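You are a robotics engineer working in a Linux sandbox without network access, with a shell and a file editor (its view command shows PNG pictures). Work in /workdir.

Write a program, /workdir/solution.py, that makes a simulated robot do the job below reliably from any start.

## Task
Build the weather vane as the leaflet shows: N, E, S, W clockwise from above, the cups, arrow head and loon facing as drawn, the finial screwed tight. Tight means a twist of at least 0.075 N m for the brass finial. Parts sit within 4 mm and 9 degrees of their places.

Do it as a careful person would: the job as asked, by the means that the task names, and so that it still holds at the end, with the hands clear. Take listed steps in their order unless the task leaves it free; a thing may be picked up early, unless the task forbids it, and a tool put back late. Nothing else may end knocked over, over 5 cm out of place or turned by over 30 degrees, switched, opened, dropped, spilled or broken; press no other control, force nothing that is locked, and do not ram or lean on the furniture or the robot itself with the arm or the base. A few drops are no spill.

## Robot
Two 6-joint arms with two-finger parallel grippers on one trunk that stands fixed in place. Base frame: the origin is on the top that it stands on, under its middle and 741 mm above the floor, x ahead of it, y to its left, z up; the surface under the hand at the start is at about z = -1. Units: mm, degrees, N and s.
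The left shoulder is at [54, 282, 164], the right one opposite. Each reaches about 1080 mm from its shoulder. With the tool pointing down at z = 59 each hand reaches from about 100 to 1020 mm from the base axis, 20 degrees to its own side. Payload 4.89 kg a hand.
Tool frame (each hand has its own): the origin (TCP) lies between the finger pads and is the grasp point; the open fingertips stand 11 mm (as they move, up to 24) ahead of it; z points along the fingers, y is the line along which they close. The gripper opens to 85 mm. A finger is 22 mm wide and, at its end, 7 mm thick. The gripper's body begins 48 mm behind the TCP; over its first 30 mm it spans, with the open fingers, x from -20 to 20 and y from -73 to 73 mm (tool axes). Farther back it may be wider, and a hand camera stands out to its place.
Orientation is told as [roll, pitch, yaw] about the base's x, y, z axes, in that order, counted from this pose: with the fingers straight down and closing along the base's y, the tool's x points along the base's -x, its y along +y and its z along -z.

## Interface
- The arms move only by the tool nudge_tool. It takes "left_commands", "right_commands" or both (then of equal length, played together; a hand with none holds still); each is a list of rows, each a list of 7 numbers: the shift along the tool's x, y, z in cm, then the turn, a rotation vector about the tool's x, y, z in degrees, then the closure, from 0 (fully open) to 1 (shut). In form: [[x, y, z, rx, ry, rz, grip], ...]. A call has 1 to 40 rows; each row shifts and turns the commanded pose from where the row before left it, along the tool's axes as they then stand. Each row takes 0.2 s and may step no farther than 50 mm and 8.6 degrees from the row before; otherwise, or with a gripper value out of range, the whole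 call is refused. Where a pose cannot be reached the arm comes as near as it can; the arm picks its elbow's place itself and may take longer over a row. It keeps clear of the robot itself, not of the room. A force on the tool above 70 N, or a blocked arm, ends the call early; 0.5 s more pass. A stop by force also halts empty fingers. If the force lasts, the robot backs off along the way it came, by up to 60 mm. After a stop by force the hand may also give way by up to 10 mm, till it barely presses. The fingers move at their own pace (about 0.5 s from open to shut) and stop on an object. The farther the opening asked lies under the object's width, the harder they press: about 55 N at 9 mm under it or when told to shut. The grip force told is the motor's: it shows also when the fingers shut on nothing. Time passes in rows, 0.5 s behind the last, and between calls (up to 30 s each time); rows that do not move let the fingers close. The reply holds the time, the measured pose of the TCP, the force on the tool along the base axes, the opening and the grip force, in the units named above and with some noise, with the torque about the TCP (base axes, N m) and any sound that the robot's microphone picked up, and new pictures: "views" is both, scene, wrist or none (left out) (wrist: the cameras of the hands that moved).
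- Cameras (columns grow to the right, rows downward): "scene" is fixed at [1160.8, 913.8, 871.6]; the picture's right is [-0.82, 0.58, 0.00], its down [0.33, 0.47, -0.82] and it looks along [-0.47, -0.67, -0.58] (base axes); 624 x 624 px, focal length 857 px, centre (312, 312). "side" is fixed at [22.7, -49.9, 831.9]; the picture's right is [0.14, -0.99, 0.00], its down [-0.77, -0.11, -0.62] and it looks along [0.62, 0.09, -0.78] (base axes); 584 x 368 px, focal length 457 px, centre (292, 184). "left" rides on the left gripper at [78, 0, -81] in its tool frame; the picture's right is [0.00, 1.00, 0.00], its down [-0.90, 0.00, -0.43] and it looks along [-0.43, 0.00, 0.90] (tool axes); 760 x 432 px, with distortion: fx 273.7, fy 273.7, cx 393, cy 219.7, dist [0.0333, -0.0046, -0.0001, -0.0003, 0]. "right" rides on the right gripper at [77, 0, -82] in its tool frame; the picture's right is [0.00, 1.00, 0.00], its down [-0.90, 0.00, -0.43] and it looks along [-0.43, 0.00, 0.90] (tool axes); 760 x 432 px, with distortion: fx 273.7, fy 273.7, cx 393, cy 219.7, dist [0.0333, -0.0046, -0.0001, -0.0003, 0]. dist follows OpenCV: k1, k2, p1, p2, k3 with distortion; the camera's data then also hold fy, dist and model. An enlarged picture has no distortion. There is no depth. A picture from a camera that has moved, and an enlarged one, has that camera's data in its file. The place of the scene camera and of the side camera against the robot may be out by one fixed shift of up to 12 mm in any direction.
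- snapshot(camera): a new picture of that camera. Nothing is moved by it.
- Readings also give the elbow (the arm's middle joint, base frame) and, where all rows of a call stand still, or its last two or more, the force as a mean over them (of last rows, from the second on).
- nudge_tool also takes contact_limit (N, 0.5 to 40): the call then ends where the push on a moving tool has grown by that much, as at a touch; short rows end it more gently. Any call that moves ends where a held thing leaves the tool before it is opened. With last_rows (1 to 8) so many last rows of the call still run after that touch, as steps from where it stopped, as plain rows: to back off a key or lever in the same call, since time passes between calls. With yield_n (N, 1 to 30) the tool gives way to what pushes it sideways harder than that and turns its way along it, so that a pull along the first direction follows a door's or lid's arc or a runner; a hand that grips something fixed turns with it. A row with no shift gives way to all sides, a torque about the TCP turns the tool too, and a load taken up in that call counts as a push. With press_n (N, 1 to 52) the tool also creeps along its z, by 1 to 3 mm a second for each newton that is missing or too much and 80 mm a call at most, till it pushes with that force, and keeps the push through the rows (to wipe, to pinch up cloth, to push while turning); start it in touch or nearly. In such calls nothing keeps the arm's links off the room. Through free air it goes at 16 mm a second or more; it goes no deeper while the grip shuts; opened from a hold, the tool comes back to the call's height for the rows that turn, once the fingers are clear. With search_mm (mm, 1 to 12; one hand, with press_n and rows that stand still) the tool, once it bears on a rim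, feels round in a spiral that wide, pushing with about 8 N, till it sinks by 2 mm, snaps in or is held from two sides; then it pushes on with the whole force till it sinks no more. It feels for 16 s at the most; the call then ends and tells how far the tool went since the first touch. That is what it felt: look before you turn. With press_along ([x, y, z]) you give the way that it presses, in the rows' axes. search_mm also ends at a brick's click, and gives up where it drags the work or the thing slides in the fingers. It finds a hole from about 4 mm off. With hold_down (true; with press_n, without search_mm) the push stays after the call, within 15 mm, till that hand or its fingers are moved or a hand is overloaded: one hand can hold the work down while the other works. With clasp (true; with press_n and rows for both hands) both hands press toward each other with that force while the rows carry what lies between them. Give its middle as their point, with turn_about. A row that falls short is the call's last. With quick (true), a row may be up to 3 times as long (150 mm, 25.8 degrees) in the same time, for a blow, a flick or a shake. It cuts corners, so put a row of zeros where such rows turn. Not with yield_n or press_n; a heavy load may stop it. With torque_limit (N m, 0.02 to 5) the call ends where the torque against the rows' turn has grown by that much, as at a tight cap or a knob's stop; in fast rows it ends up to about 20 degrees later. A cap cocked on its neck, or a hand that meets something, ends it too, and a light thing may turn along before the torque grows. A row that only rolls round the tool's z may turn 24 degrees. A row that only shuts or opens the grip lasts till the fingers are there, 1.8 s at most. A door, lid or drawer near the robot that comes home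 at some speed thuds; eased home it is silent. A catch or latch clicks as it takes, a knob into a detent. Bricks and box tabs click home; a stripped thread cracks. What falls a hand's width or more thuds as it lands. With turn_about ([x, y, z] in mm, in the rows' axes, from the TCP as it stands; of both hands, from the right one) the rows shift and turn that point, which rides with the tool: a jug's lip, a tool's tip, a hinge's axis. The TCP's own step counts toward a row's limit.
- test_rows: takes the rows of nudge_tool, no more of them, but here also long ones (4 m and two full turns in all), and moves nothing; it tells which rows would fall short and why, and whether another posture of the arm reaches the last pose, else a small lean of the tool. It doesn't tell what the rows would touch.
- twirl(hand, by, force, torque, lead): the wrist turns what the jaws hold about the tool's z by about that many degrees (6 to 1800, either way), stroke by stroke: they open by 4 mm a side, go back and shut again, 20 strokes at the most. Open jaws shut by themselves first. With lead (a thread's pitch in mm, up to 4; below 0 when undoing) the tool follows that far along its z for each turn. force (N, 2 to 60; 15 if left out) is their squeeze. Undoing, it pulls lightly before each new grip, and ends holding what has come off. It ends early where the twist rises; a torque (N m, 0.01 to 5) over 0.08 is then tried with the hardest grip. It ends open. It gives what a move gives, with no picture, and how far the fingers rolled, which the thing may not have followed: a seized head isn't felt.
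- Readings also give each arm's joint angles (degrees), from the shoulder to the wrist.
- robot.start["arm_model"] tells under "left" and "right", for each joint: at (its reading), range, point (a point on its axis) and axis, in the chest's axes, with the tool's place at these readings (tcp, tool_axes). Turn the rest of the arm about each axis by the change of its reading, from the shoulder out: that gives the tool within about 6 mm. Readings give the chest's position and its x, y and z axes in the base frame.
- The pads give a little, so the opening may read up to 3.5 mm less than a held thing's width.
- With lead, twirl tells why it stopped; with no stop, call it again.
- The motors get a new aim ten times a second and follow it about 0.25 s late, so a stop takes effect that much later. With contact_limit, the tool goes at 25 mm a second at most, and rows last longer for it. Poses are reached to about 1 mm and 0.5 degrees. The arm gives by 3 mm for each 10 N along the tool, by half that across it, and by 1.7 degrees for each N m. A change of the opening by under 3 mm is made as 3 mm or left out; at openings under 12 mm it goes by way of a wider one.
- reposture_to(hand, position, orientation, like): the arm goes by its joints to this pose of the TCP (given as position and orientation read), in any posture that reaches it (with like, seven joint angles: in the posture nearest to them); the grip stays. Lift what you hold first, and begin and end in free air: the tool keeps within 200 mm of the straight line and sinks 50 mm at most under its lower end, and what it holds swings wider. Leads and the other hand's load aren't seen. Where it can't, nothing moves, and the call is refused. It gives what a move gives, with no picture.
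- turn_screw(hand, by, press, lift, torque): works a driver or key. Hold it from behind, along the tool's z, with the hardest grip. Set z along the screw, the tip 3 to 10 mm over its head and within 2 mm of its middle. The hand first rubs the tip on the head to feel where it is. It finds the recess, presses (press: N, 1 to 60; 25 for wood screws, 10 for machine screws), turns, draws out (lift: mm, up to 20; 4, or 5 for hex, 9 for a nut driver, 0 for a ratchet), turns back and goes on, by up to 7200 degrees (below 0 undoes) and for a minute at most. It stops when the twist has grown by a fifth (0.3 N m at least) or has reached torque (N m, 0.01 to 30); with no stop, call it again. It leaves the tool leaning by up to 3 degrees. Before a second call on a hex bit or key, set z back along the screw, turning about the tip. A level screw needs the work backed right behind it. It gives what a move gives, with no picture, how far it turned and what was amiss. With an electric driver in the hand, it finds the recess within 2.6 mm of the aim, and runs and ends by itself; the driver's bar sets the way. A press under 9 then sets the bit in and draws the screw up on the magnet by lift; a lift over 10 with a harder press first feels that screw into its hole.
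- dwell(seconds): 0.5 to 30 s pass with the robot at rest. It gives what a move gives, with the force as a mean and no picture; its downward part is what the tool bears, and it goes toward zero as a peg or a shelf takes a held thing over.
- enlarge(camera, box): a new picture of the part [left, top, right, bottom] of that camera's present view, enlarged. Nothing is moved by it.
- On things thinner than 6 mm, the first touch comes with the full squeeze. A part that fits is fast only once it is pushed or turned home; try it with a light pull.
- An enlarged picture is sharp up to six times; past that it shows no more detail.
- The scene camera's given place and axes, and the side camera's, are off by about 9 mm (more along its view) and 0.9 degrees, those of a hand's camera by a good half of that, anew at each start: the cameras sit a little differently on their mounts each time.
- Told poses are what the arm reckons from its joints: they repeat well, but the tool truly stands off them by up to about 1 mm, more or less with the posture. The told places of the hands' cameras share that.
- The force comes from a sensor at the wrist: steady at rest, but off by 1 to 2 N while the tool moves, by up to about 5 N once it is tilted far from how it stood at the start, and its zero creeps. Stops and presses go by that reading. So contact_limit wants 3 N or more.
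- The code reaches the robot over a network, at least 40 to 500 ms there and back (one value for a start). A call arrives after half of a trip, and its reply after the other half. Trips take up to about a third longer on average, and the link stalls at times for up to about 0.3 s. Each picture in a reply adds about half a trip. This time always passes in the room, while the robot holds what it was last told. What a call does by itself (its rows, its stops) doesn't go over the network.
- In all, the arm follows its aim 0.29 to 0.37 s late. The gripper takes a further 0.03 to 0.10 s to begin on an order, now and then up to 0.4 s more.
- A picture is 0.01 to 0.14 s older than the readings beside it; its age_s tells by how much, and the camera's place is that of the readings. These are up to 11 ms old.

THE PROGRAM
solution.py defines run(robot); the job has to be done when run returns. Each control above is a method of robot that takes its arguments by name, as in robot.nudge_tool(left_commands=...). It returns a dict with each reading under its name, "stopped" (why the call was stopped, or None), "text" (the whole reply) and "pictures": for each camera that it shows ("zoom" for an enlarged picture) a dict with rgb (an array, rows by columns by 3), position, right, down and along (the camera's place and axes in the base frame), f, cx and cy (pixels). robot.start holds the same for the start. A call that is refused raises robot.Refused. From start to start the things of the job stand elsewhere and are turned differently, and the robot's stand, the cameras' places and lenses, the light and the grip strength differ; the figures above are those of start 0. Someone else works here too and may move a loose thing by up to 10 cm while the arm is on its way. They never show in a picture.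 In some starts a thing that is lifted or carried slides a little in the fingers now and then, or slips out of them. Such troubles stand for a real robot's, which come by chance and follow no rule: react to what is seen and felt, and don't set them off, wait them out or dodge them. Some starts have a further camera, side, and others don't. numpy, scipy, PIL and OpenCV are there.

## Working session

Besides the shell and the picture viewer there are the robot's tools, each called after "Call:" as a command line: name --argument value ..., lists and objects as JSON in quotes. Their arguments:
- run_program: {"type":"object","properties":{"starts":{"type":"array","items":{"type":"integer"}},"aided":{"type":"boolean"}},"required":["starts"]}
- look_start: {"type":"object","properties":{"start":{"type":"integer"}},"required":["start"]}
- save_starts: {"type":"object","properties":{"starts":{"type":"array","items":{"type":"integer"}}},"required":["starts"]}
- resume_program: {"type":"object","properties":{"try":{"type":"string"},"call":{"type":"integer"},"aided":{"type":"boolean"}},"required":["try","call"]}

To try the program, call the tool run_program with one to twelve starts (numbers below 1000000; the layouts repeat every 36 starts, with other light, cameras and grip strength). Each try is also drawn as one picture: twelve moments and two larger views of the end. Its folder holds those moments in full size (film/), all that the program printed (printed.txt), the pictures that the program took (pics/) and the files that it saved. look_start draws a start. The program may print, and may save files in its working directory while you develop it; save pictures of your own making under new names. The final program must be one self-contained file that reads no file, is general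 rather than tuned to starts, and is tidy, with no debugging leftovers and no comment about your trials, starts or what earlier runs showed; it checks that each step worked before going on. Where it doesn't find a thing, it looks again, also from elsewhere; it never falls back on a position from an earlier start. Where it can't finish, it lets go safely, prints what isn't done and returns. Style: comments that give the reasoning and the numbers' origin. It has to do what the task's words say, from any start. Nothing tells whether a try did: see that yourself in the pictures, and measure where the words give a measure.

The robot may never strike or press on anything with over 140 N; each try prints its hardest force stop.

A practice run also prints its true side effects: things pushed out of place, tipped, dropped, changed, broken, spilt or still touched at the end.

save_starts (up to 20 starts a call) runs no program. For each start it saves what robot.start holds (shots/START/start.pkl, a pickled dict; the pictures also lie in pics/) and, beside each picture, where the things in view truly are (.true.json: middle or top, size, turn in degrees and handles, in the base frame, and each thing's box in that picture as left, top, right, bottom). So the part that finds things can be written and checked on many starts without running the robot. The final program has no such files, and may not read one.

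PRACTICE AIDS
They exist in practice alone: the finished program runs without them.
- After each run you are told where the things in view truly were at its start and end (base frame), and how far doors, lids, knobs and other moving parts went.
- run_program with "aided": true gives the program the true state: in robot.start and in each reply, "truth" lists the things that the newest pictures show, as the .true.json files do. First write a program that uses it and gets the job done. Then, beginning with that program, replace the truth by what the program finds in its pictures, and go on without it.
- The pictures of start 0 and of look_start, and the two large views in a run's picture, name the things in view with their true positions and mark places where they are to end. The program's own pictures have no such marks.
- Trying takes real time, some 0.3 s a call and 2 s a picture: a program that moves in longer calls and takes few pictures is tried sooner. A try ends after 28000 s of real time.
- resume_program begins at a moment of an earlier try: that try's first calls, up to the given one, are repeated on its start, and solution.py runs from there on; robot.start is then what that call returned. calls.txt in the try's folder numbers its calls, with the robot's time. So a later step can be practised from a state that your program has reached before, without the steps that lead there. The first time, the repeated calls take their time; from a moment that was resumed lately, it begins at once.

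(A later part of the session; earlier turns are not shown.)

Call:
run_program --starts '[7,17,12,21]'

```text
start 7: the program crashed; ended at 30 s after 15 calls; force stops 0; side effects: none; picture: runs/010_start7/film.png
truly, at the start (base frame, mm): weather vane foot middle [476.0, 139.0, 119.0], turned 101.0 degrees; copper rain skirt middle [671.0, -109.0, 16.0], turned 101.0 degrees; large copper ball middle [654.0, -23.0, 25.0], turned 101.0 degrees; compass cross middle [474.0, -58.0, 13.0], turned 146.0 degrees; mast sleeve middle [596.0, -104.0, 31.0], turned 101.0 degrees; cup rotor middle [398.0, 330.0, 17.0], turned 101.0 degrees; small copper ball middle [505.0, 341.0, 19.0], turned 101.0 degrees; brass thrust ring middle [489.0, 426.0, 18.0], turned 101.0 degrees; vane bar middle [627.0, 168.0, 17.0], turned 101.0 degrees; north letter middle [546.0, -226.0, 34.0], turned 101.0 degrees; east letter middle [698.0, -197.0, 34.0], turned 101.0 degrees; south letter middle [622.0, -212.0, 34.0], turned 101.0 degrees; west letter middle [470.0, -241.0, 34.0], turned 101.0 degrees; wind cup middle [331.0, 494.0, 34.0], turned 101.0 degrees; wind cup middle [402.0, 508.0, 34.0], turned 101.0 degrees; wind cup middle [473.0, 522.0, 34.0], turned 101.0 degrees
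truly, at the end (base frame, mm): weather vane foot middle [476.0, 139.0, 119.0], turned 101.0 degrees; copper rain skirt middle [671.0, -109.0, 16.0], turned 101.0 degrees; large copper ball middle [654.0, -23.0, 25.0], turned 101.0 degrees; compass cross middle [474.0, -58.0, 13.0], turned 146.0 degrees; mast sleeve middle [596.0, -104.0, 31.0], turned 101.0 degrees; cup rotor middle [398.0, 330.0, 17.0], turned 101.0 degrees; small copper ball middle [505.0, 341.0, 19.0], turned 101.0 degrees; brass thrust ring middle [489.0, 426.0, 18.0], turned 101.0 degrees; vane bar middle [627.0, 168.0, 17.0], turned 101.0 degrees; north letter middle [546.0, -226.0, 34.0], turned 101.0 degrees; east letter middle [698.0, -197.0, 34.0], turned 101.0 degrees; south letter middle [622.0, -212.0, 34.0], turned 101.0 degrees; west letter middle [470.0, -241.0, 34.0], turned 101.0 degrees; wind cup middle [331.0, 494.0, 34.0], turned 101.0 degrees; wind cup middle [402.0, 508.0, 34.0], turned 101.0 degrees; wind cup middle [473.0, 522.0, 34.0], turned 101.0 degrees
leaflet [(np.float64(0.98), [285.0, 115.0, -2.0]), (np.float64(0.98), [285.0, 116.0, -2.0]), (np.float64(0.86), [281.0, 125.0, -4.0]), (np.float64(0.98), [285.0, 116.0, -2.0]), (np.float64(0.7), [295.0, 55.0, -0.0]), (np.float64(0.98), [285.0, 115.0, -2.0])]
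leaflet [(np.float64(0.96), [284.0, 115.0, -2.0]), (np.float64(0.96), [284.0, 115.0, -2.0]), (np.float64(0.96), [284.0, 115.0, -2.0]), (np.float64(0.96), [284.0, 115.0, -2.0]), (np.float64(0.96), [284.0, 115.0, -2.0]), (np.float64(0.83), [281.0, 124.0, -4.0])]
Traceback (most recent call last):
  File "solution.py", line 1068, in run
    Bench(robot).run()
    ~~~~~~~~~~~~~~~~^^
  File "solution.py", line 1060, in run
    self.calibrate(self.right)
    ~~~~~~~~~~~~~~^^^^^^^^^^^^
  File "solution.py", line 1032, in calibrate
    self.travel_to_any((arm, arm.viewpoint(middle, (yaw + turn) * (1 if first else -1), lean, away, tilt))
    ~~~~~~~~~~~~~~~~~~^^^^^^^^^^^^^^^^^^^^^^^^^^^^^^^^^^^^^^^^^^^^^^^^^^^^^^^^^^^^^^^^^^^^^^^^^^^^^^^^^^^^
  File "solution.py", line 979, in travel_to_any
    raise Mishap("there is no room to look from")
<run_path>.Mishap: there is no room to look from

start 17: the program crashed; ended at 14 s after 6 calls; force stops 0; side effects: none; picture: runs/010_start17/film.png
truly, at the start (base frame, mm): weather vane foot middle [504.0, -15.0, 118.0], turned 84.0 degrees; copper rain skirt middle [618.0, -315.0, 14.0], turned 84.0 degrees; large copper ball middle [628.0, -227.0, 23.0], turned 84.0 degrees; compass cross middle [443.0, -206.0, 11.0], turned 129.0 degrees; mast sleeve middle [547.0, -287.0, 29.0], turned 84.0 degrees; cup rotor middle [486.0, 194.0, 15.0], turned 84.0 degrees; small copper ball middle [594.0, 172.0, 17.0], turned 84.0 degrees; brass thrust ring middle [604.0, 260.0, 16.0], turned 84.0 degrees; vane bar middle [660.0, -33.0, 15.0], turned 84.0 degrees; north letter middle [461.0, -391.0, 31.0], turned 84.0 degrees; east letter middle [617.0, -409.0, 31.0], turned 84.0 degrees; south letter middle [539.0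, -400.0, 31.0], turned 84.0 degrees; west letter middle [383.0, -382.0, 31.0], turned 84.0 degrees; wind cup middle [471.0, 374.0, 32.0], turned 84.0 degrees; wind cup middle [544.0, 366.0, 32.0], turned 84.0 degrees; wind cup middle [617.0, 358.0, 32.0], turned 84.0 degrees
truly, at the end (base frame, mm): weather vane foot middle [504.0, -15.0, 118.0], turned 84.0 degrees; copper rain skirt middle [618.0, -315.0, 14.0], turned 84.0 degrees; large copper ball middle [628.0, -227.0, 23.0], turned 84.0 degrees; compass cross middle [443.0, -206.0, 11.0], turned 129.0 degrees; mast sleeve middle [547.0, -287.0, 29.0], turned 84.0 degrees; cup rotor middle [486.0, 194.0, 15.0], turned 84.0 degrees; small copper ball middle [594.0, 172.0, 17.0], turned 84.0 degrees; brass thrust ring middle [604.0, 260.0, 16.0], turned 84.0 degrees; vane bar middle [660.0, -33.0, 15.0], turned 84.0 degrees; north letter middle [461.0, -391.0, 31.0], turned 84.0 degrees; east letter middle [617.0, -409.0, 31.0], turned 84.0 degrees; south letter middle [539.0, -400.0, 31.0], turned 84.0 degrees; west letter middle [383.0, -382.0, 31.0], turned 84.0 degrees; wind cup middle [471.0, 374.0, 32.0], turned 84.0 degrees; wind cup middle [544.0, 366.0, 32.0], turned 84.0 degrees; wind cup middle [617.0, 358.0, 32.0], turned 84.0 degrees
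Traceback (most recent call last):
  File "solution.py", line 1068, in run
    Bench(robot).run()
    ~~~~~~~~~~~~~~~~^^
  File "solution.py", line 1059, in run
    views = self.find_leaflet()
  File "solution.py", line 1009, in find_leaflet
    self.travel(arm, shifted(tool_axes(yaw, 62), (500, y, 400)))
    ~~~~~~~~~~~^^^^^^^^^^^^^^^^^^^^^^^^^^^^^^^^^^^^^^^^^^^^^^^^^
  File "solution.py", line 970, in travel
    arm.go(*self.room(arm, without).route(goal, max(arm.gap, arm.opening), load), speed=150 if load else 240)
    ~~~~~~^^^^^^^^^^^^^^^^^^^^^^^^^^^^^^^^^^^^^^^^^^^^^^^^^^^^^^^^^^^^^^^^^^^^^^^^^^^^^^^^^^^^^^^^^^^^^^^^^^^
  File "solution.py", line 707, in go
    raise Mishap(f"the {self.side} arm was stopped: {stopped}")
<run_path>.Mishap: the right arm was stopped: stopped in row 9 (right hand): the arm was blocked (upper arm on something outside); the commanded pose is now the measured one

start 12: the program crashed; ended at 24 s after 15 calls; force stops 0; side effects: none; picture: runs/010_start12/film.png
truly, at the start (base frame, mm): weather vane foot middle [479.0, 124.0, 119.0], turned 102.0 degrees; copper rain skirt middle [682.0, -122.0, 15.0], turned 102.0 degrees; large copper ball middle [663.0, -36.0, 24.0], turned 102.0 degrees; compass cross middle [482.0, -76.0, 12.0], turned 147.0 degrees; mast sleeve middle [606.0, -119.0, 29.0], turned 102.0 degrees; cup rotor middle [396.0, 316.0, 16.0], turned 102.0 degrees; small copper ball middle [505.0, 329.0, 18.0], turned 102.0 degrees; brass thrust ring middle [486.0, 415.0, 17.0], turned 102.0 degrees; vane bar middle [632.0, 157.0, 16.0], turned 102.0 degrees; north letter middle [558.0, -244.0, 32.0], turned 102.0 degrees; east letter middle [711.0, -211.0, 32.0], turned 102.0 degrees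; south letter middle [635.0, -228.0, 32.0], turned 102.0 degrees; west letter middle [482.0, -261.0, 32.0], turned 102.0 degrees; wind cup middle [324.0, 481.0, 32.0], turned 102.0 degrees; wind cup middle [396.0, 496.0, 32.0], turned 102.0 degrees; wind cup middle [468.0, 511.0, 32.0], turned 102.0 degrees
truly, at the end (base frame, mm): weather vane foot middle [479.0, 124.0, 119.0], turned 102.0 degrees; copper rain skirt middle [682.0, -122.0, 15.0], turned 102.0 degrees; large copper ball middle [663.0, -36.0, 24.0], turned 102.0 degrees; compass cross middle [482.0, -76.0, 12.0], turned 147.0 degrees; mast sleeve middle [606.0, -119.0, 29.0], turned 102.0 degrees; cup rotor middle [396.0, 316.0, 16.0], turned 102.0 degrees; small copper ball middle [505.0, 329.0, 18.0], turned 102.0 degrees; brass thrust ring middle [486.0, 415.0, 17.0], turned 102.0 degrees; vane bar middle [632.0, 157.0, 16.0], turned 102.0 degrees; north letter middle [558.0, -244.0, 32.0], turned 102.0 degrees; east letter middle [711.0, -211.0, 32.0], turned 102.0 degrees; south letter middle [635.0, -228.0, 32.0], turned 102.0 degrees; west letter middle [482.0, -261.0, 32.0], turned 102.0 degrees; wind cup middle [324.0, 481.0, 32.0], turned 102.0 degrees; wind cup middle [396.0, 496.0, 32.0], turned 102.0 degrees; wind cup middle [468.0, 511.0, 32.0], turned 102.0 degrees
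leaflet [(np.float64(0.96), [282.0, 118.0, 8.0]), (np.float64(0.96), [282.0, 118.0, 8.0]), (np.float64(0.96), [282.0, 118.0, 8.0]), (np.float64(0.96), [282.0, 118.0, 8.0]), (np.float64(0.96), [282.0, 118.0, 8.0]), (np.float64(0.96), [282.0, 118.0, 8.0])]
leaflet [(np.float64(0.92), [282.0, 117.0, 8.0]), (np.float64(0.92), [282.0, 117.0, 8.0]), (np.float64(0.75), [283.0, 127.0, 9.0]), (np.float64(0.92), [282.0, 117.0, 8.0]), (np.float64(0.92), [282.0, 117.0, 8.0]), (np.float64(0.92), [282.0, 117.0, 8.0])]
Traceback (most recent call last):
  File "solution.py", line 1068, in run
    Bench(robot).run()
    ~~~~~~~~~~~~~~~~^^
  File "solution.py", line 1060, in run
    self.calibrate(self.right)
    ~~~~~~~~~~~~~~^^^^^^^^^^^^
  File "solution.py", line 1032, in calibrate
    self.travel_to_any((arm, arm.viewpoint(middle, (yaw + turn) * (1 if first else -1), lean, away, tilt))
    ~~~~~~~~~~~~~~~~~~^^^^^^^^^^^^^^^^^^^^^^^^^^^^^^^^^^^^^^^^^^^^^^^^^^^^^^^^^^^^^^^^^^^^^^^^^^^^^^^^^^^^
  File "solution.py", line 979, in travel_to_any
    raise Mishap("there is no room to look from")
<run_path>.Mishap: there is no room to look from

start 21: the program ran to its end; ended at 45 s after 20 calls; force stops 0; side effects: none; picture: runs/010_start21/film.png
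truly, at the start (base frame, mm): weather vane foot middle [482.0, -44.0, 119.0], turned 79.0 degrees; copper rain skirt middle [568.0, -344.0, 17.0], turned 79.0 degrees; large copper ball middle [585.0, -260.0, 25.0], turned 79.0 degrees; compass cross middle [407.0, -224.0, 14.0], turned 124.0 degrees; mast sleeve middle [502.0, -311.0, 31.0], turned 79.0 degrees; cup rotor middle [483.0, 162.0, 17.0], turned 79.0 degrees; small copper ball middle [586.0, 131.0, 19.0], turned 79.0 degrees; brass thrust ring middle [603.0, 216.0, 18.0], turned 79.0 degrees; vane bar middle [633.0, -74.0, 17.0], turned 79.0 degrees; north letter middle [409.0, -405.0, 34.0], turned 79.0 degrees; east letter middle [560.0, -436.0, 34.0], turned 79.0 degrees; south letter middle [485.0, -420.0, 34.0], turned 79.0 degrees; west letter middle [334.0, -390.0, 34.0], turned 79.0 degrees; wind cup middle [483.0, 338.0, 34.0], turned 79.0 degrees; wind cup middle [554.0, 323.0, 34.0], turned 79.0 degrees; wind cup middle [624.0, 309.0, 34.0], turned 79.0 degrees
truly, at the end (base frame, mm): weather vane foot middle [482.0, -44.0, 119.0], turned 79.0 degrees; copper rain skirt middle [568.0, -344.0, 17.0], turned 79.0 degrees; large copper ball middle [585.0, -260.0, 25.0], turned 79.0 degrees; compass cross middle [407.0, -224.0, 14.0], turned 124.0 degrees; mast sleeve middle [502.0, -311.0, 31.0], turned 79.0 degrees; cup rotor middle [483.0, 162.0, 17.0], turned 79.0 degrees; small copper ball middle [586.0, 131.0, 19.0], turned 79.0 degrees; brass thrust ring middle [603.0, 216.0, 18.0], turned 79.0 degrees; vane bar middle [633.0, -74.0, 17.0], turned 79.0 degrees; north letter middle [409.0, -405.0, 34.0], turned 79.0 degrees; east letter middle [560.0, -436.0, 34.0], turned 79.0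 degrees; south letter middle [485.0, -420.0, 34.0], turned 79.0 degrees; west letter middle [334.0, -390.0, 34.0], turned 79.0 degrees; wind cup middle [483.0, 338.0, 34.0], turned 79.0 degrees; wind cup middle [554.0, 323.0, 34.0], turned 79.0 degrees; wind cup middle [624.0, 309.0, 34.0], turned 79.0 degrees
leaflet [(np.float64(0.9), [334.0, 120.0, 7.0]), (np.float64(0.9), [334.0, 120.0, 7.0]), (np.float64(0.66), [328.0, 85.0, 7.0]), (np.float64(0.64), [314.0, 10.0, 7.0]), (np.float64(0.67), [349.0, 210.0, 6.0]), (np.float64(0.67), [319.0, 35.0, 7.0])]
leaflet [(np.float64(0.92), [335.0, 119.0, 7.0]), (np.float64(0.92), [335.0, 119.0, 7.0]), (np.float64(0.92), [335.0, 119.0, 7.0]), (np.float64(0.92), [335.0, 119.0, 7.0]), (np.float64(0.65), [351.0, 209.0, 8.0]), (np.float64(0.92), [335.0, 119.0, 7.0])]
cal [0.88 0.89 0.87 0.86 0.87] [481.893, -43.432, 7.856, 78.695, 0.953, -5.216, -1.335, 2.111, -0.043, -0.07, 0.207]
```

```bash
cd /workdir && wc -l src/*.py && cat build.py && cat src/a_geometry.py
```

```text
  162 src/a_geometry.py
  165 src/b_parts.py
  225 src/c_vision.py
  189 src/d_arm.py
  166 src/e_world.py
  161 src/f_job.py
 1068 total
import sys,glob,re
dev='final' not in sys.argv
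out=''
for f in sorted(glob.glob('/workdir/src/[a-y]_*.py')):
    out+=open(f).read()
if dev:
    try: out+='\n\n'+open('/workdir/src/z_dev.py').read()
    except FileNotFoundError: pass
else:
    out=''.join(l for l in out.splitlines(True) if not l.rstrip().endswith('# dev'))
open('/workdir/solution.py','w').write(out)
compile(out,'solution.py','exec'); print(len(out.splitlines()),'lines', 'dev' if dev else 'final')
from dataclasses import dataclass
from functools import cached_property, lru_cache
from itertools import product

import cv2
import numpy as np
from scipy.spatial import ConvexHull, cKDTree
from scipy.spatial.distance import cdist
from scipy.spatial.transform import Rotation

UP = np.array([0.0, 0.0, 1.0])


# ------------------------------------------------------------------------------------------------
# Poses: 4 x 4 matrices, in mm and degrees
# ------------------------------------------------------------------------------------------------

def pose(position=(0, 0, 0), turn=(0, 0, 0)):
    """A pose from a position and a rotation vector."""
    matrix = np.eye(4)
    matrix[:3, :3] = cv2.Rodrigues(np.radians(np.asarray(turn, float)))[0]
    matrix[:3, 3] = position
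    return matrix


def spin(yaw):
    return pose(turn=(0, 0, yaw))


def shifted(matrix, by):
    """The same pose, moved along the base's axes."""
    return pose(by) @ matrix


def inverse(matrix):
    return np.linalg.inv(matrix)


def carry(matrix, points):
    return np.asarray(points, float) @ matrix[:3, :3].T + matrix[:3, 3]


def turn_of(matrix):
    return Rotation.from_matrix(matrix[:3, :3]).as_rotvec(degrees=True)


def yaw_of(matrix):
    return np.degrees(np.arctan2(matrix[1, 0], matrix[0, 0]))


def angle_between(a, b):
    return np.degrees(np.arctan2(np.linalg.norm(np.cross(a, b)), np.dot(a, b)))


def unit(vector):
    return vector / np.linalg.norm(vector)


def wrap(angle, period=360.0):
    return (angle + period / 2) % period - period / 2


# ------------------------------------------------------------------------------------------------
# Shapes: unions of convex solids, each given by its corner points
# ------------------------------------------------------------------------------------------------

def box(x, y, z):
    """Each extent is a (from, to) pair, or a width about zero."""
    x, y, z = [(-e / 2, e / 2) if np.isscalar(e) else e for e in (x, y, z)]
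    return np.array([(a, b, c) for a in x for b in y for c in z], float)


def circle(radius, z, sides=36):
    angle = np.arange(sides) * 2 * np.pi / sides
    return np.column_stack([radius * np.cos(angle), radius * np.sin(angle), np.full(sides, z)])


def square(side, z):
    return np.array([(a * side / 2, b * side / 2, z) for a, b in ((1, 1), (-1, 1), (-1, -1), (1, -1))])


def turned(*profile, sides=36):
    """A solid of revolution about z, from (radius, height) pairs."""
    return np.vstack([circle(radius, z, sides) for radius, z in profile])


def plate(outline, thickness):
    """An upright plate from its (x, z) outline."""
    return np.array([(x, y, z) for x, z in outline for y in (-thickness / 2, thickness / 2)], float)


class Shape:
    """Convex solids, with sample points on every edge that a picture may show.

    `rims` are the outlines of holes, as (points, normal of the face that they lie on).
    """

    def __init__(self, solids, rims=(), scale=1.0, step=1.5):
        self.solids = [np.asarray(solid) * scale for solid in solids]
        self.planes, edges = [], []
        for solid in self.solids:
            hull = ConvexHull(solid)
            self.planes.append(np.unique(hull.equations.round(5), axis=0))
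            for face, (corners, others) in enumerate(zip(hull.simplices, hull.neighbors)):
                for k, other in enumerate(others):
                    n1, n2 = hull.equations[face, :3], hull.equations[other, :3]
                    if other > face and n1 @ n2 < 0.9999:
                        edges.append((*solid[np.delete(corners, k)], n1, n2, 0))
        for points, normal in rims:
            points = np.asarray(points) * scale
            edges += [(a, b, normal, normal, 1) for a, b in zip(points, np.roll(points, 1, 0))]
        a, b, n1, n2, rim = (np.array(column, float) for column in zip(*edges))
        length = np.linalg.norm(b - a, axis=1)
        count = np.maximum(1, np.round(length / step)).astype(int)
        edge = np.repeat(np.arange(len(a)), count)
        along = (np.concatenate([np.arange(n) for n in count]) + 0.5) / count[edge]
        points = a[edge] + along[:, None] * (b - a)[edge]
        n1, n2, rim = n1[edge], n2[edge], rim[edge] > 0
        # Where solids overlap, an edge is real only if one or three of the four quarters round it
        # are filled; with two it lies in a flat face, with four it is buried.
        sharp = ((n1 * n2).sum(1) < 0.93) & ~rim
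        out, across = n1 + n2, n1 - n2
        out /= np.linalg.norm(out, axis=1, keepdims=True)
        across /= np.linalg.norm(across, axis=1, keepdims=True) + 1e-9
        filled = sum(self.depth(points + 0.1 * way) > 0 for way in (out, -out, across, -across))
        keep = ~sharp | (filled % 2 == 1)
        self.points, self.n1, self.n2 = points[keep], n1[keep], n2[keep]
        self.tangents = ((b - a) / length[:, None])[edge][keep]
        self.lengths = (length / count)[edge][keep]
        self.sharp = (sharp | rim)[keep]
        self.corners = np.vstack(self.solids)
        self.middle = (self.corners.min(0) + self.corners.max(0)) / 2
        self.radius = np.linalg.norm(self.corners - self.middle, axis=1).max()

    @cached_property
    def skin(self):
        """Points all over the solids' faces, one for each 2 mm cube."""
        points = [self.points]
        for solid in self.solids:
            for triangle in solid[ConvexHull(solid).simplices]:
                n = int(np.ptp(triangle, axis=0).max() / 4) + 1
                shares = [(i, j, n - i - j) for i in range(n + 1) for j in range(n + 1 - i)]
                points.append(np.array(shares) @ triangle / n)
        points = np.vstack(points)
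        return points[np.unique((points / 2).round(), axis=0, return_index=True)[1]]

    def depth(self, points):
        """How far inside the shape each point lies; outside, minus a lower bound of its distance."""
        return -np.min([(points @ p[:, :3].T + p[:, 3]).max(1) for p in self.planes], axis=0)

    def hides(self, points, eye):
        """Which of the points the shape hides from the eye (all in the shape's frame)."""
        hidden = np.zeros(len(points), bool)
        for planes in self.planes:
            at_point = points @ planes[:, :3].T + planes[:, 3] + 0.08
            at_eye = planes[:, :3] @ eye + planes[:, 3] + 0.08
            with np.errstate(divide="ignore", invalid="ignore"):
                cut = at_point / (at_point - at_eye)
            enter = np.where(at_point > at_eye, cut, 0).max(1)
            leave = np.where(at_point < at_eye, cut, 1).min(1)
            hidden |= enter < leave
        return hidden
```

```bash
cd /workdir && cat src/b_parts.py
```

```text
# ------------------------------------------------------------------------------------------------
# The kit, as measured in enlarged pictures. All of it is larger or smaller by one factor, which
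# the foot gives. A part's origin is where it bears on the part below.
# ------------------------------------------------------------------------------------------------

X_AXIS, Y_AXIS = np.eye(3)[:2]
MAST_TOP = 233.0
SOCKET = 14.0  # height of the arms' sockets and of the wooden holders
PEG = 12.5  # length of the square pegs that go into them
CARD, LEAN = 312.0, pose(turn=(-30, 0, 0))  # the leaflet's height and slant


@dataclass
class Design:
    name: str
    solids: list
    rims: list
    fold: int  # in how many turns about z it looks the same; 0 for a round part
    pinches: list  # where the pads may hold it: (centre, closing direction, width)
    stand: tuple = None  # what it is laid out on, as (solid, height)


def foot_solids():
    bolt = carry(spin(30), turned((4.8, 7.4), (4.8, 12), sides=6))
    return [np.vstack([square(126, 0), box(130, 130, (2, 7.4))]),
            turned((40.2, 7.4), (30, 14)), turned((30, 14), (27, 22)),
            turned((9.9, 22), (9.9, 75), (6.6, 79.5)),
            np.vstack([box(13.8, 13.8, (79.5, 88)), square(10.4, 94)]),
            turned((4.5, 94), (4.5, 222.5), (4.1, 224), (4.1, 231), (3, MAST_TOP), sides=18),
            *(bolt + corner for corner in square(100, 0))]


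def leaflet_solids():
    """A card that leans back by 30 degrees from its lower edge, and the flap that it stands on."""
    return [carry(LEAN, box(436, (0, 2), (0, CARD))), box(436, (2, 150), (0, 2))]


def tube(name, radius, height):
    solid = turned((radius, 0), (radius, height - 0.6), (radius - 0.6, height))
    holds = np.arange(height - min(height / 2, 11), 0, -14)
    return Design(name, [solid], [(circle(5, height), UP), (circle(5, 0), -UP)], 0,
                  [((0, 0, z), Y_AXIS, 2 * radius) for z in holds])


def ball(name, radius, height, bore):
    angle = np.linspace(-1, 1, 13) * np.arcsin(height / 2 / radius)
    solid = turned(*zip(radius * np.cos(angle), height / 2 + radius * np.sin(angle)))
    return Design(name, [solid], [(circle(bore, height), UP), (circle(bore, 0), -UP)], 0,
                  [((0, 0, height / 2), Y_AXIS, 2 * radius)])


def spider(name, count, length, hub, bore, pinches):
    """A hub with arms that end in sockets."""
    solids, rims = [hub], [(bore, UP)]
    for arm in (spin(360 * k / count) for k in range(count)):
        solids += [carry(arm, box((length - 9, length + 9), 18, (0, SOCKET))),
                   carry(arm, box((10, length - 9), 7.8, (0, 8)))]
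        rims.append((carry(arm, square(12.4, SOCKET) + (length, 0, 0)), UP))
    return Design(name, solids, rims, count, pinches)


def pegged(name, solids, fold, pinches, rims=()):
    """An ornament on a collar and a square peg."""
    peg = np.vstack([box(10, 10, (1 - PEG, 0)), square(8, -PEG)])
    return Design(name, [peg, box(16, 16, (0, 4)), *solids], list(rims), fold, pinches,
                  (box(18.8, 18.8, (0, SOCKET + 0.2)), SOCKET + 0.2))


def letter(name, *lines):
    """Strokes of 5.2 x 6 mm with eight-sided ends, on a bar."""
    end = carry(spin(22.5), circle(2.8, 0, 8))[:, :2]
    strokes = [plate(np.vstack([end + a, end + b]), 6) for line in lines for a, b in zip(line, line[1:])]
    return pegged(name, [box(30, 6, (4, 7)), box(16, 6, (7, 9.2)), *strokes], 2 if name == "W" else 1,
                  [((0, 0, 24), Y_AXIS, 6)])


def cup():
    angle = np.radians(np.arange(0, 90, 12))
    mouth = pose((0, 4, 23), (90, 0, 0))  # the dome points along -y
    return pegged("cup", [carry(mouth, turned(*zip(17 * np.cos(angle), 17 * np.sin(angle)))),
                          box(12, 4, (4, 8))],
                  1, [((0, -4.5, 21), Y_AXIS, 17)], [(carry(mouth, circle(15.4, 0)), Y_AXIS)])


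def designs():
    hub = turned((12, 0), (12, 21.4), (11.4, 22))
    ring = tube("ring", 11, 8)
    ring.stand = (turned((8, 0), (8, 8)), 8.0)
    low, mid, top = 11.6, 24.6, 37.6
    loon = [[(-57.7, 16.9), (-39.7, 4), (29.9, 4), (38.8, 11.9), (33.3, 22.8), (5, 30.4), (-24.7, 28.8)],
            [(20.9, 24.8), (34.5, 22), (33.2, 42.7), (20.3, 43.3)],
            [(33.2, 42.7), (20.3, 43.3), (18.2, 46.7), (21, 54.5), (29.7, 57.5), (60.7, 47.7)]]
    return [
        Design("skirt", [turned((28, 0), (28, 1.8), (15, 9)), turned((15, 9), (15, 20))],
               [(circle(10.4, 20), UP), (circle(10.4, 0), -UP)], 0, [((0, 0, 16), Y_AXIS, 30)]),
        ball("large ball", 24, 38, 10.4),
        # The arms stand on the hub's flats, so the pads take it by two corners.
        spider("cross", 4, 80, box(32, 32, (0, 14)), square(14.3, 14),
               [((0, 0, 8), unit(X_AXIS + Y_AXIS), 45.2)]),
        letter("N", [(-11, low), (-11, top), (11, low), (11, top)]),
        letter("E", [(10, low), (-10, low), (-10, top), (10, top)], [(-10, mid), (5.7, mid)]),
        letter("S", [(10, top), (-6, top), (-10, top - 6.4), (-6, mid + 0.5), (6, mid - 0.5),
                     (10, low + 6.4), (6, low), (-10, low)]),
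        letter("W", [(-14.3, top), (-7.7, low), (0, 31), (7.7, low), (14.3, top)]),
        tube("sleeve", 11, 50),
        spider("rotor", 3, 60, hub, circle(5, 22), [((0, 0, 16), Y_AXIS, 24), ((0, 0, 16), X_AXIS, 24)]),
        cup(), cup(), cup(),
        ball("small ball", 16, 25.8, 5),
        ring,
        spider("bar", 2, 90, hub, circle(5, 22), [((0, 0, 12), Y_AXIS, 24)]),
        pegged("loon", [plate(outline, 5) for outline in loon], 1, [((0, 0, 18), Y_AXIS, 5)]),
        pegged("arrow", [plate([(-14, 4), (-14, 33.6), (40, 19)], 6), box(12, 5.6, (4, 12))], 1,
               [((0, 0, 19), Y_AXIS, 6)]),
        Design("finial", [turned((12.2, 0), (12.2, 11.2)), turned((11, 11.2), (5, 15.3)),
                          turned((5, 15.3), (7, 21.2), (1.2, 35))], [], 0, [((0, 0, 5.6), Y_AXIS, 24.4)]),
    ]


def steps():
    """The leaflet's steps in their order: (part, the part that carries it, its place on that).

    The foot's x is east and its y north. A ring of arms is turned as drawn, and so is what stands
    on it: the letters read outwards, the cups' domes lead clockwise, loon and arrow face one way.
    """
    def on_mast(name, z, yaw=0):
        return name, "foot", pose((0, 0, z)) @ spin(yaw)

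    def on_arm(name, carrier, length, bearing, yaw=0):
        return name, carrier, spin(bearing) @ pose((length, 0, SOCKET)) @ spin(yaw)

    return [on_mast("skirt", 22), on_mast("large ball", 42), on_mast("cross", 80),
            *(on_arm(name, "cross", 80, bearing) for name, bearing in zip("NESW", (90, 0, -90, 180))),
            on_mast("sleeve", 94), on_mast("rotor", 144, -90),
            *(on_arm("cup", "rotor", 60, bearing) for bearing in (0, 120, -120)),
            on_mast("small ball", 166), on_mast("ring", 192), on_mast("bar", 200),
            on_arm("loon", "bar", 90, 180, 180), on_arm("arrow", "bar", 90, 0),
            on_mast("finial", 222)]


class Thing:
    """Something on the table: its shape, and its place as last seen (None while that is unknown)."""

    def __init__(self, name, shape, place=None):
        self.name, self.shape, self.place = name, shape, place


class Part(Thing):
    def __init__(self, design, scale):
        super().__init__(design.name, Shape(design.solids, design.rims, scale))
        self.fold = design.fold
        self.pinches = [(np.multiply(centre, scale), way, width * scale)
                        for centre, way, width in design.pinches]
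        self.stand, self.laid_out = None, np.eye(4)
        if design.stand:
            solid, height = design.stand
            self.stand = Thing("stand", Shape([solid], scale=scale))
            self.laid_out = pose((0, 0, height * scale))
        self.seated = False

    def lookalikes(self, place):
        """All the poses that are the same as this one to look at."""
        count = self.fold or 24
        return [place @ spin(360 * k / count) for k in range(count)]
```

```bash
cd /workdir && cat src/c_vision.py
```

```text
# ------------------------------------------------------------------------------------------------
# Seeing: a shape's edges are fitted to the edges in enlarged pictures
# ------------------------------------------------------------------------------------------------

def camera_pose(picture):
    """The told pose of a picture's camera: its axes are right, down and along."""
    axes = np.column_stack([picture["right"], picture["down"], picture["along"]])
    matrix = pose(picture["position"])
    matrix[:3, :3] = Rotation.from_matrix(axes).as_matrix()
    return matrix


class View:
    """An enlarged picture (these have no distortion) and the pose of its camera."""

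    def __init__(self, picture, mounting_error=np.eye(4)):
        self.rgb = np.asarray(picture["rgb"])
        self.told = camera_pose(picture)
        self.camera = self.told @ mounting_error
        self.focal = float(picture["f"])
        self.centre = np.array([picture["cx"], picture["cy"]], float) - 0.5
        self.size = np.array(self.rgb.shape[1::-1])
        self._edges = {}

    def pixels(self, points, camera=None):
        local = carry(inverse(self.camera if camera is None else camera), points)
        return self.centre + self.focal * local[..., :2] / np.maximum(local[..., 2:], 1.0)

    def on_level(self, pixels, z):
        """Where the rays through these pixels meet the level z."""
        flat = (np.asarray(pixels, float) - self.centre) / self.focal
        rays = np.concatenate([flat, np.ones_like(flat[..., :1])], -1) @ self.camera[:3, :3].T
        return self.camera[:3, 3] + rays * (z - self.camera[2, 3]) / rays[..., 2:]

    def px_per_mm(self, point):
        return self.focal / max(carry(inverse(self.camera), point)[2], 1.0)

    def edges(self, blur):
        """Colour gradient as strength * (cos, sin) of twice its angle, so that its sign drops out."""
        if blur not in self._edges:
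            # The root lifts the faint edges between the faces of black parts.
            image = cv2.GaussianBlur(np.sqrt(self.rgb.astype(np.float32) * 255 + 1000), (0, 0), blur)
            gx, gy = (cv2.Sobel(image, -1, *order, scale=blur / 8) for order in ((1, 0), (0, 1)))
            xx, yy, xy = (gx * gx).sum(2), (gy * gy).sum(2), (gx * gy).sum(2)
            self._edges[blur] = np.dstack([xx - yy, 2 * xy]) / np.sqrt(xx + yy + 1e-3)[..., None]
        return self._edges[blur]


class Outline:
    """The edge points of a placed shape that a view shows, with their pixels and edge normals.

    `screens` are the (shape, pose) pairs of other things that may stand in front of it.
    """

    def __init__(self, view, shape, place, screens=(), camera=None, most=500, framed=True):
        camera = view.camera if camera is None else camera
        eye = carry(inverse(place), camera[:3, 3])
        front1 = ((eye - shape.points) * shape.n1).sum(1) > 0
        front2 = ((eye - shape.points) * shape.n2).sum(1) > 0
        index = np.flatnonzero((front1 != front2) | (shape.sharp & front1))
        index = index[::1 + len(index) // most]
        index = index[~shape.hides(shape.points[index], eye)]
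        whole = max(len(index), 1)
        world = carry(place, shape.points[index])
        pixels = view.pixels(world, camera)
        shown = ((pixels > 3) & (pixels < view.size - 4)).all(1) | (not framed)
        for screen, where in screens:
            local = inverse(where)
            shown[shown] = ~screen.hides(carry(local, world[shown]), carry(local, camera[:3, 3]))
        index, world, self.pixels = index[shown], world[shown], pixels[shown]
        run = view.pixels(world + shape.tangents[index] @ place[:3, :3].T, camera) - self.pixels
        stretch = np.linalg.norm(run, axis=1) + 1e-9
        self.points = shape.points[index]
        self.normals = run[:, ::-1] * (1, -1) / stretch[:, None]
        self.doubled = np.column_stack([self.normals[:, 0] ** 2 - self.normals[:, 1] ** 2,
                                        2 * self.normals[:, 0] * self.normals[:, 1]])
        # An edge between two visible faces may have no contrast, so it counts half.
        self.weights = shape.lengths[index] * stretch * np.where(front1[index] == front2[index], 0.5, 1)
        self.weights /= self.weights.mean() if len(index) else 1
        self.shown = len(index) / whole

    def profiles(self, view, offsets, blur):
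        """Edge strength across each point, at these pixel offsets along its normal."""
        if not len(self.pixels):
            return np.zeros((0, len(offsets)))
        at = (self.pixels[:, None] + offsets[:, None] * self.normals[:, None]).astype(np.float32)
        sampled = cv2.remap(view.edges(blur), at[..., 0], at[..., 1], cv2.INTER_LINEAR)
        return np.maximum((sampled * self.doubled[:, None]).sum(2), 0)


EDGE = 4.0  # strength that counts as half an edge: grain and wood give under 2, outlines 10 to 40


def adjust(sights, start, spread, reaches):
    """Fit numbers on which poses depend, so that the shapes' edges fall on those in the pictures.

    A sight is (view, shape, screens, poses), where poses(numbers) gives the shape's pose and the
    camera's. `spread` tells how far each number may be from its start, and `reaches` how far
    (mm) edges are sought in each round.
    """
    start, spread = np.asarray(start, float), np.asarray(spread, float)
    numbers = start.copy()
    for reach in reaches:
        found = []
        for view, shape, screens, poses in sights:
            place, camera = poses(numbers)
            outline = Outline(view, shape, place, screens, camera)
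            zoom = view.px_per_mm(carry(place, shape.middle))
            span = int(np.clip(2 * reach * zoom, 4, 90))
            profile = outline.profiles(view, np.arange(-span, span + 1.0), 2 if span > 16 else 1)
            before, mid, after = profile[:, :-2], profile[:, 1:-1], profile[:, 2:]
            peak = (mid >= before) & (mid > after)
            offset = np.arange(1 - span, span) + np.where(
                peak, (after - before) / (2 * (2 * mid - before - after) + 1e-6), 0)
            strength = peak * mid ** 2 / (mid ** 2 + EDGE ** 2) * np.minimum(mid / 25, 1) ** 0.3
            found.append((view, poses, outline, offset, strength, zoom))
        for width in (reach, reach * 0.7, reach * 0.5):
            normal, pull = np.diag(1 / spread ** 2), (start - numbers) / spread ** 2
            for view, poses, outline, offset, strength, zoom in found:
                def across(trial):
                    place, camera = poses(trial)
                    moved = view.pixels(carry(place, outline.points), camera) - outline.pixels
                    return (moved * outline.normals).sum(1)

                now = across(numbers)
                slopes = np.column_stack([(across(numbers + 0.01 * way) - now) / 0.01
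                                          for way in np.diag(spread)]) / spread
                sigma = max(width * zoom, 1.0)
                liking = strength * np.exp(-0.5 * ((offset - now[:, None]) / sigma) ** 2)
                best = np.arange(len(now)), liking.argmax(1)
                # Neighbouring points share their errors, hence the generous 2 px of noise each.
                weight = outline.weights * liking[best] / (4 + sigma ** 2)
                normal += slopes.T @ (slopes * weight[:, None])
                pull += slopes.T @ (weight * (offset[best] - now))
            numbers += np.linalg.solve(normal, pull)
    return numbers


def agreement(view, shape, place, screens=()):
    """The share (0 to 1) of a placed shape's visible edges that the picture shows too."""
    outline = Outline(view, shape, place, screens)
    if outline.shown < 0.15:
        return 0.0
    slack = max(0.45 * view.px_per_mm(carry(place, shape.middle)), 1.0)
    strength = outline.profiles(view, np.linspace(-slack, slack, 7), 1).max(1)
    return float(np.average(strength ** 2 / (strength ** 2 + EDGE ** 2), weights=outline.weights))


def refine(views, shape, place, spread, screens=(), reaches=(2.0, 1.0, 0.5, 0.3), frame=None):
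    """The best pose near `place`, and its agreement.

    `spread` holds three shifts and three turns in `frame` (else: the base's axes at the place).
    """
    frame = pose(place[:3, 3]) if frame is None else frame
    local = inverse(frame) @ place

    def moved(numbers):
        return frame @ pose(numbers[:3], numbers[3:]) @ local

    sights = [(view, shape, screens, lambda numbers, view=view: (moved(numbers), view.camera))
              for view in views]
    place = moved(adjust(sights, np.zeros(6), np.maximum(spread, 1e-3), reaches))
    return place, np.mean([agreement(view, shape, place, screens) for view in views])


def candidates(view, shape, rests, spots, known=(), tolerance=2.5, most=3):
    """The poses that fit best of all (rest pose, shifted to one of the spots), best first.

    The picture's edges are sorted into eight directions and widened by the tolerance (mm), so
    that a coarse grid of spots and turns is enough. What belongs to the `known` (shape, pose)
    pairs, or lies outside the picture, counts as a poor match.
    """
    middles = view.pixels(spots + carry(rests[0], shape.middle))
    spots = spots[((middles > 0) & (middles < view.size)).all(1)]
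    if not len(spots):
        return []
    edges = view.edges(1)
    strength = np.linalg.norm(edges, axis=2) + 1e-6
    disc = cv2.getStructuringElement(
        cv2.MORPH_ELLIPSE, (2 * int(tolerance * view.px_per_mm(spots.mean(0)) + 0.5) + 1,) * 2)
    taken = np.zeros(strength.shape, np.uint8)
    for other, where in known:
        for solid in other.solids:
            corners = np.clip(view.pixels(carry(where, solid)), -1e4, 1e4).astype(np.int32)
            cv2.fillConvexPoly(taken, cv2.convexHull(corners), 1)
    taken = cv2.dilate(taken, disc) > 0
    maps = np.full((8, view.size[1] + 2, view.size[0] + 2), 0.3, np.float32)
    for k, way in enumerate(circle(1, 0, 8)[:, :2].astype(np.float32)):
        match = np.maximum(edges @ way / strength, 0) ** 2 * strength ** 2 / (strength ** 2 + 4 * EDGE ** 2)
        match[taken] = 0
        maps[k, 1:-1, 1:-1] = np.maximum(0.7 * cv2.dilate(match, disc) + 0.3 * match, 0.3 * taken)
    to_camera = inverse(view.camera)
    # Within a cell of 150 mm a shape shows much the same edges.
    cell = np.unique(spots[:, :2] // 150, axis=0, return_inverse=True)[1].ravel()
    scores, turns = np.zeros(len(spots)), np.zeros(len(spots), int)
    for inside in (np.flatnonzero(cell == k) for k in range(cell.max() + 1)):
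        centre = spots[inside].mean(0)
        shifts = ((spots[inside] - centre) @ to_camera[:3, :3].T).astype(np.float32)
        for turn, rest in enumerate(rests):
            outline = Outline(view, shape, shifted(rest, centre), most=120, framed=False)
            local = carry(to_camera @ shifted(rest, centre), outline.points).astype(np.float32)
            x, y, z = (local[:, k] + shifts[:, k, None] for k in range(3))
            column, row = (np.clip(view.focal * a / z + view.centre[k] + 1.5, 0, view.size[k] + 1).astype(int)
                           for k, a in enumerate((x, y)))
            way = np.round(np.arctan2(*outline.doubled.T[::-1]) * 4 / np.pi).astype(int) % 8
            score = maps[way, row, column] @ outline.weights / len(way)
            better = score > scores[inside]
            scores[inside[better]], turns[inside[better]] = score[better], turn
    found = []
    for _ in range(most):
        best = scores.argmax()
        found.append((scores[best], shifted(rests[turns[best]], spots[best])))
        scores[np.linalg.norm(spots - spots[best], axis=1) < 15] = 0
    return found


def turns_of(shape, rest, fold, tolerance=2.5):
    """A rest pose turned about the vertical, in steps that move no point by over twice the tolerance."""
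    if fold == 0:
        return [rest]
    radius = np.linalg.norm(carry(rest, shape.corners)[:, :2], axis=1).max()
    count = int(np.ceil(np.pi * radius / tolerance / fold))
    return [spin(360 * k / fold / count) @ rest for k in range(count)]
```

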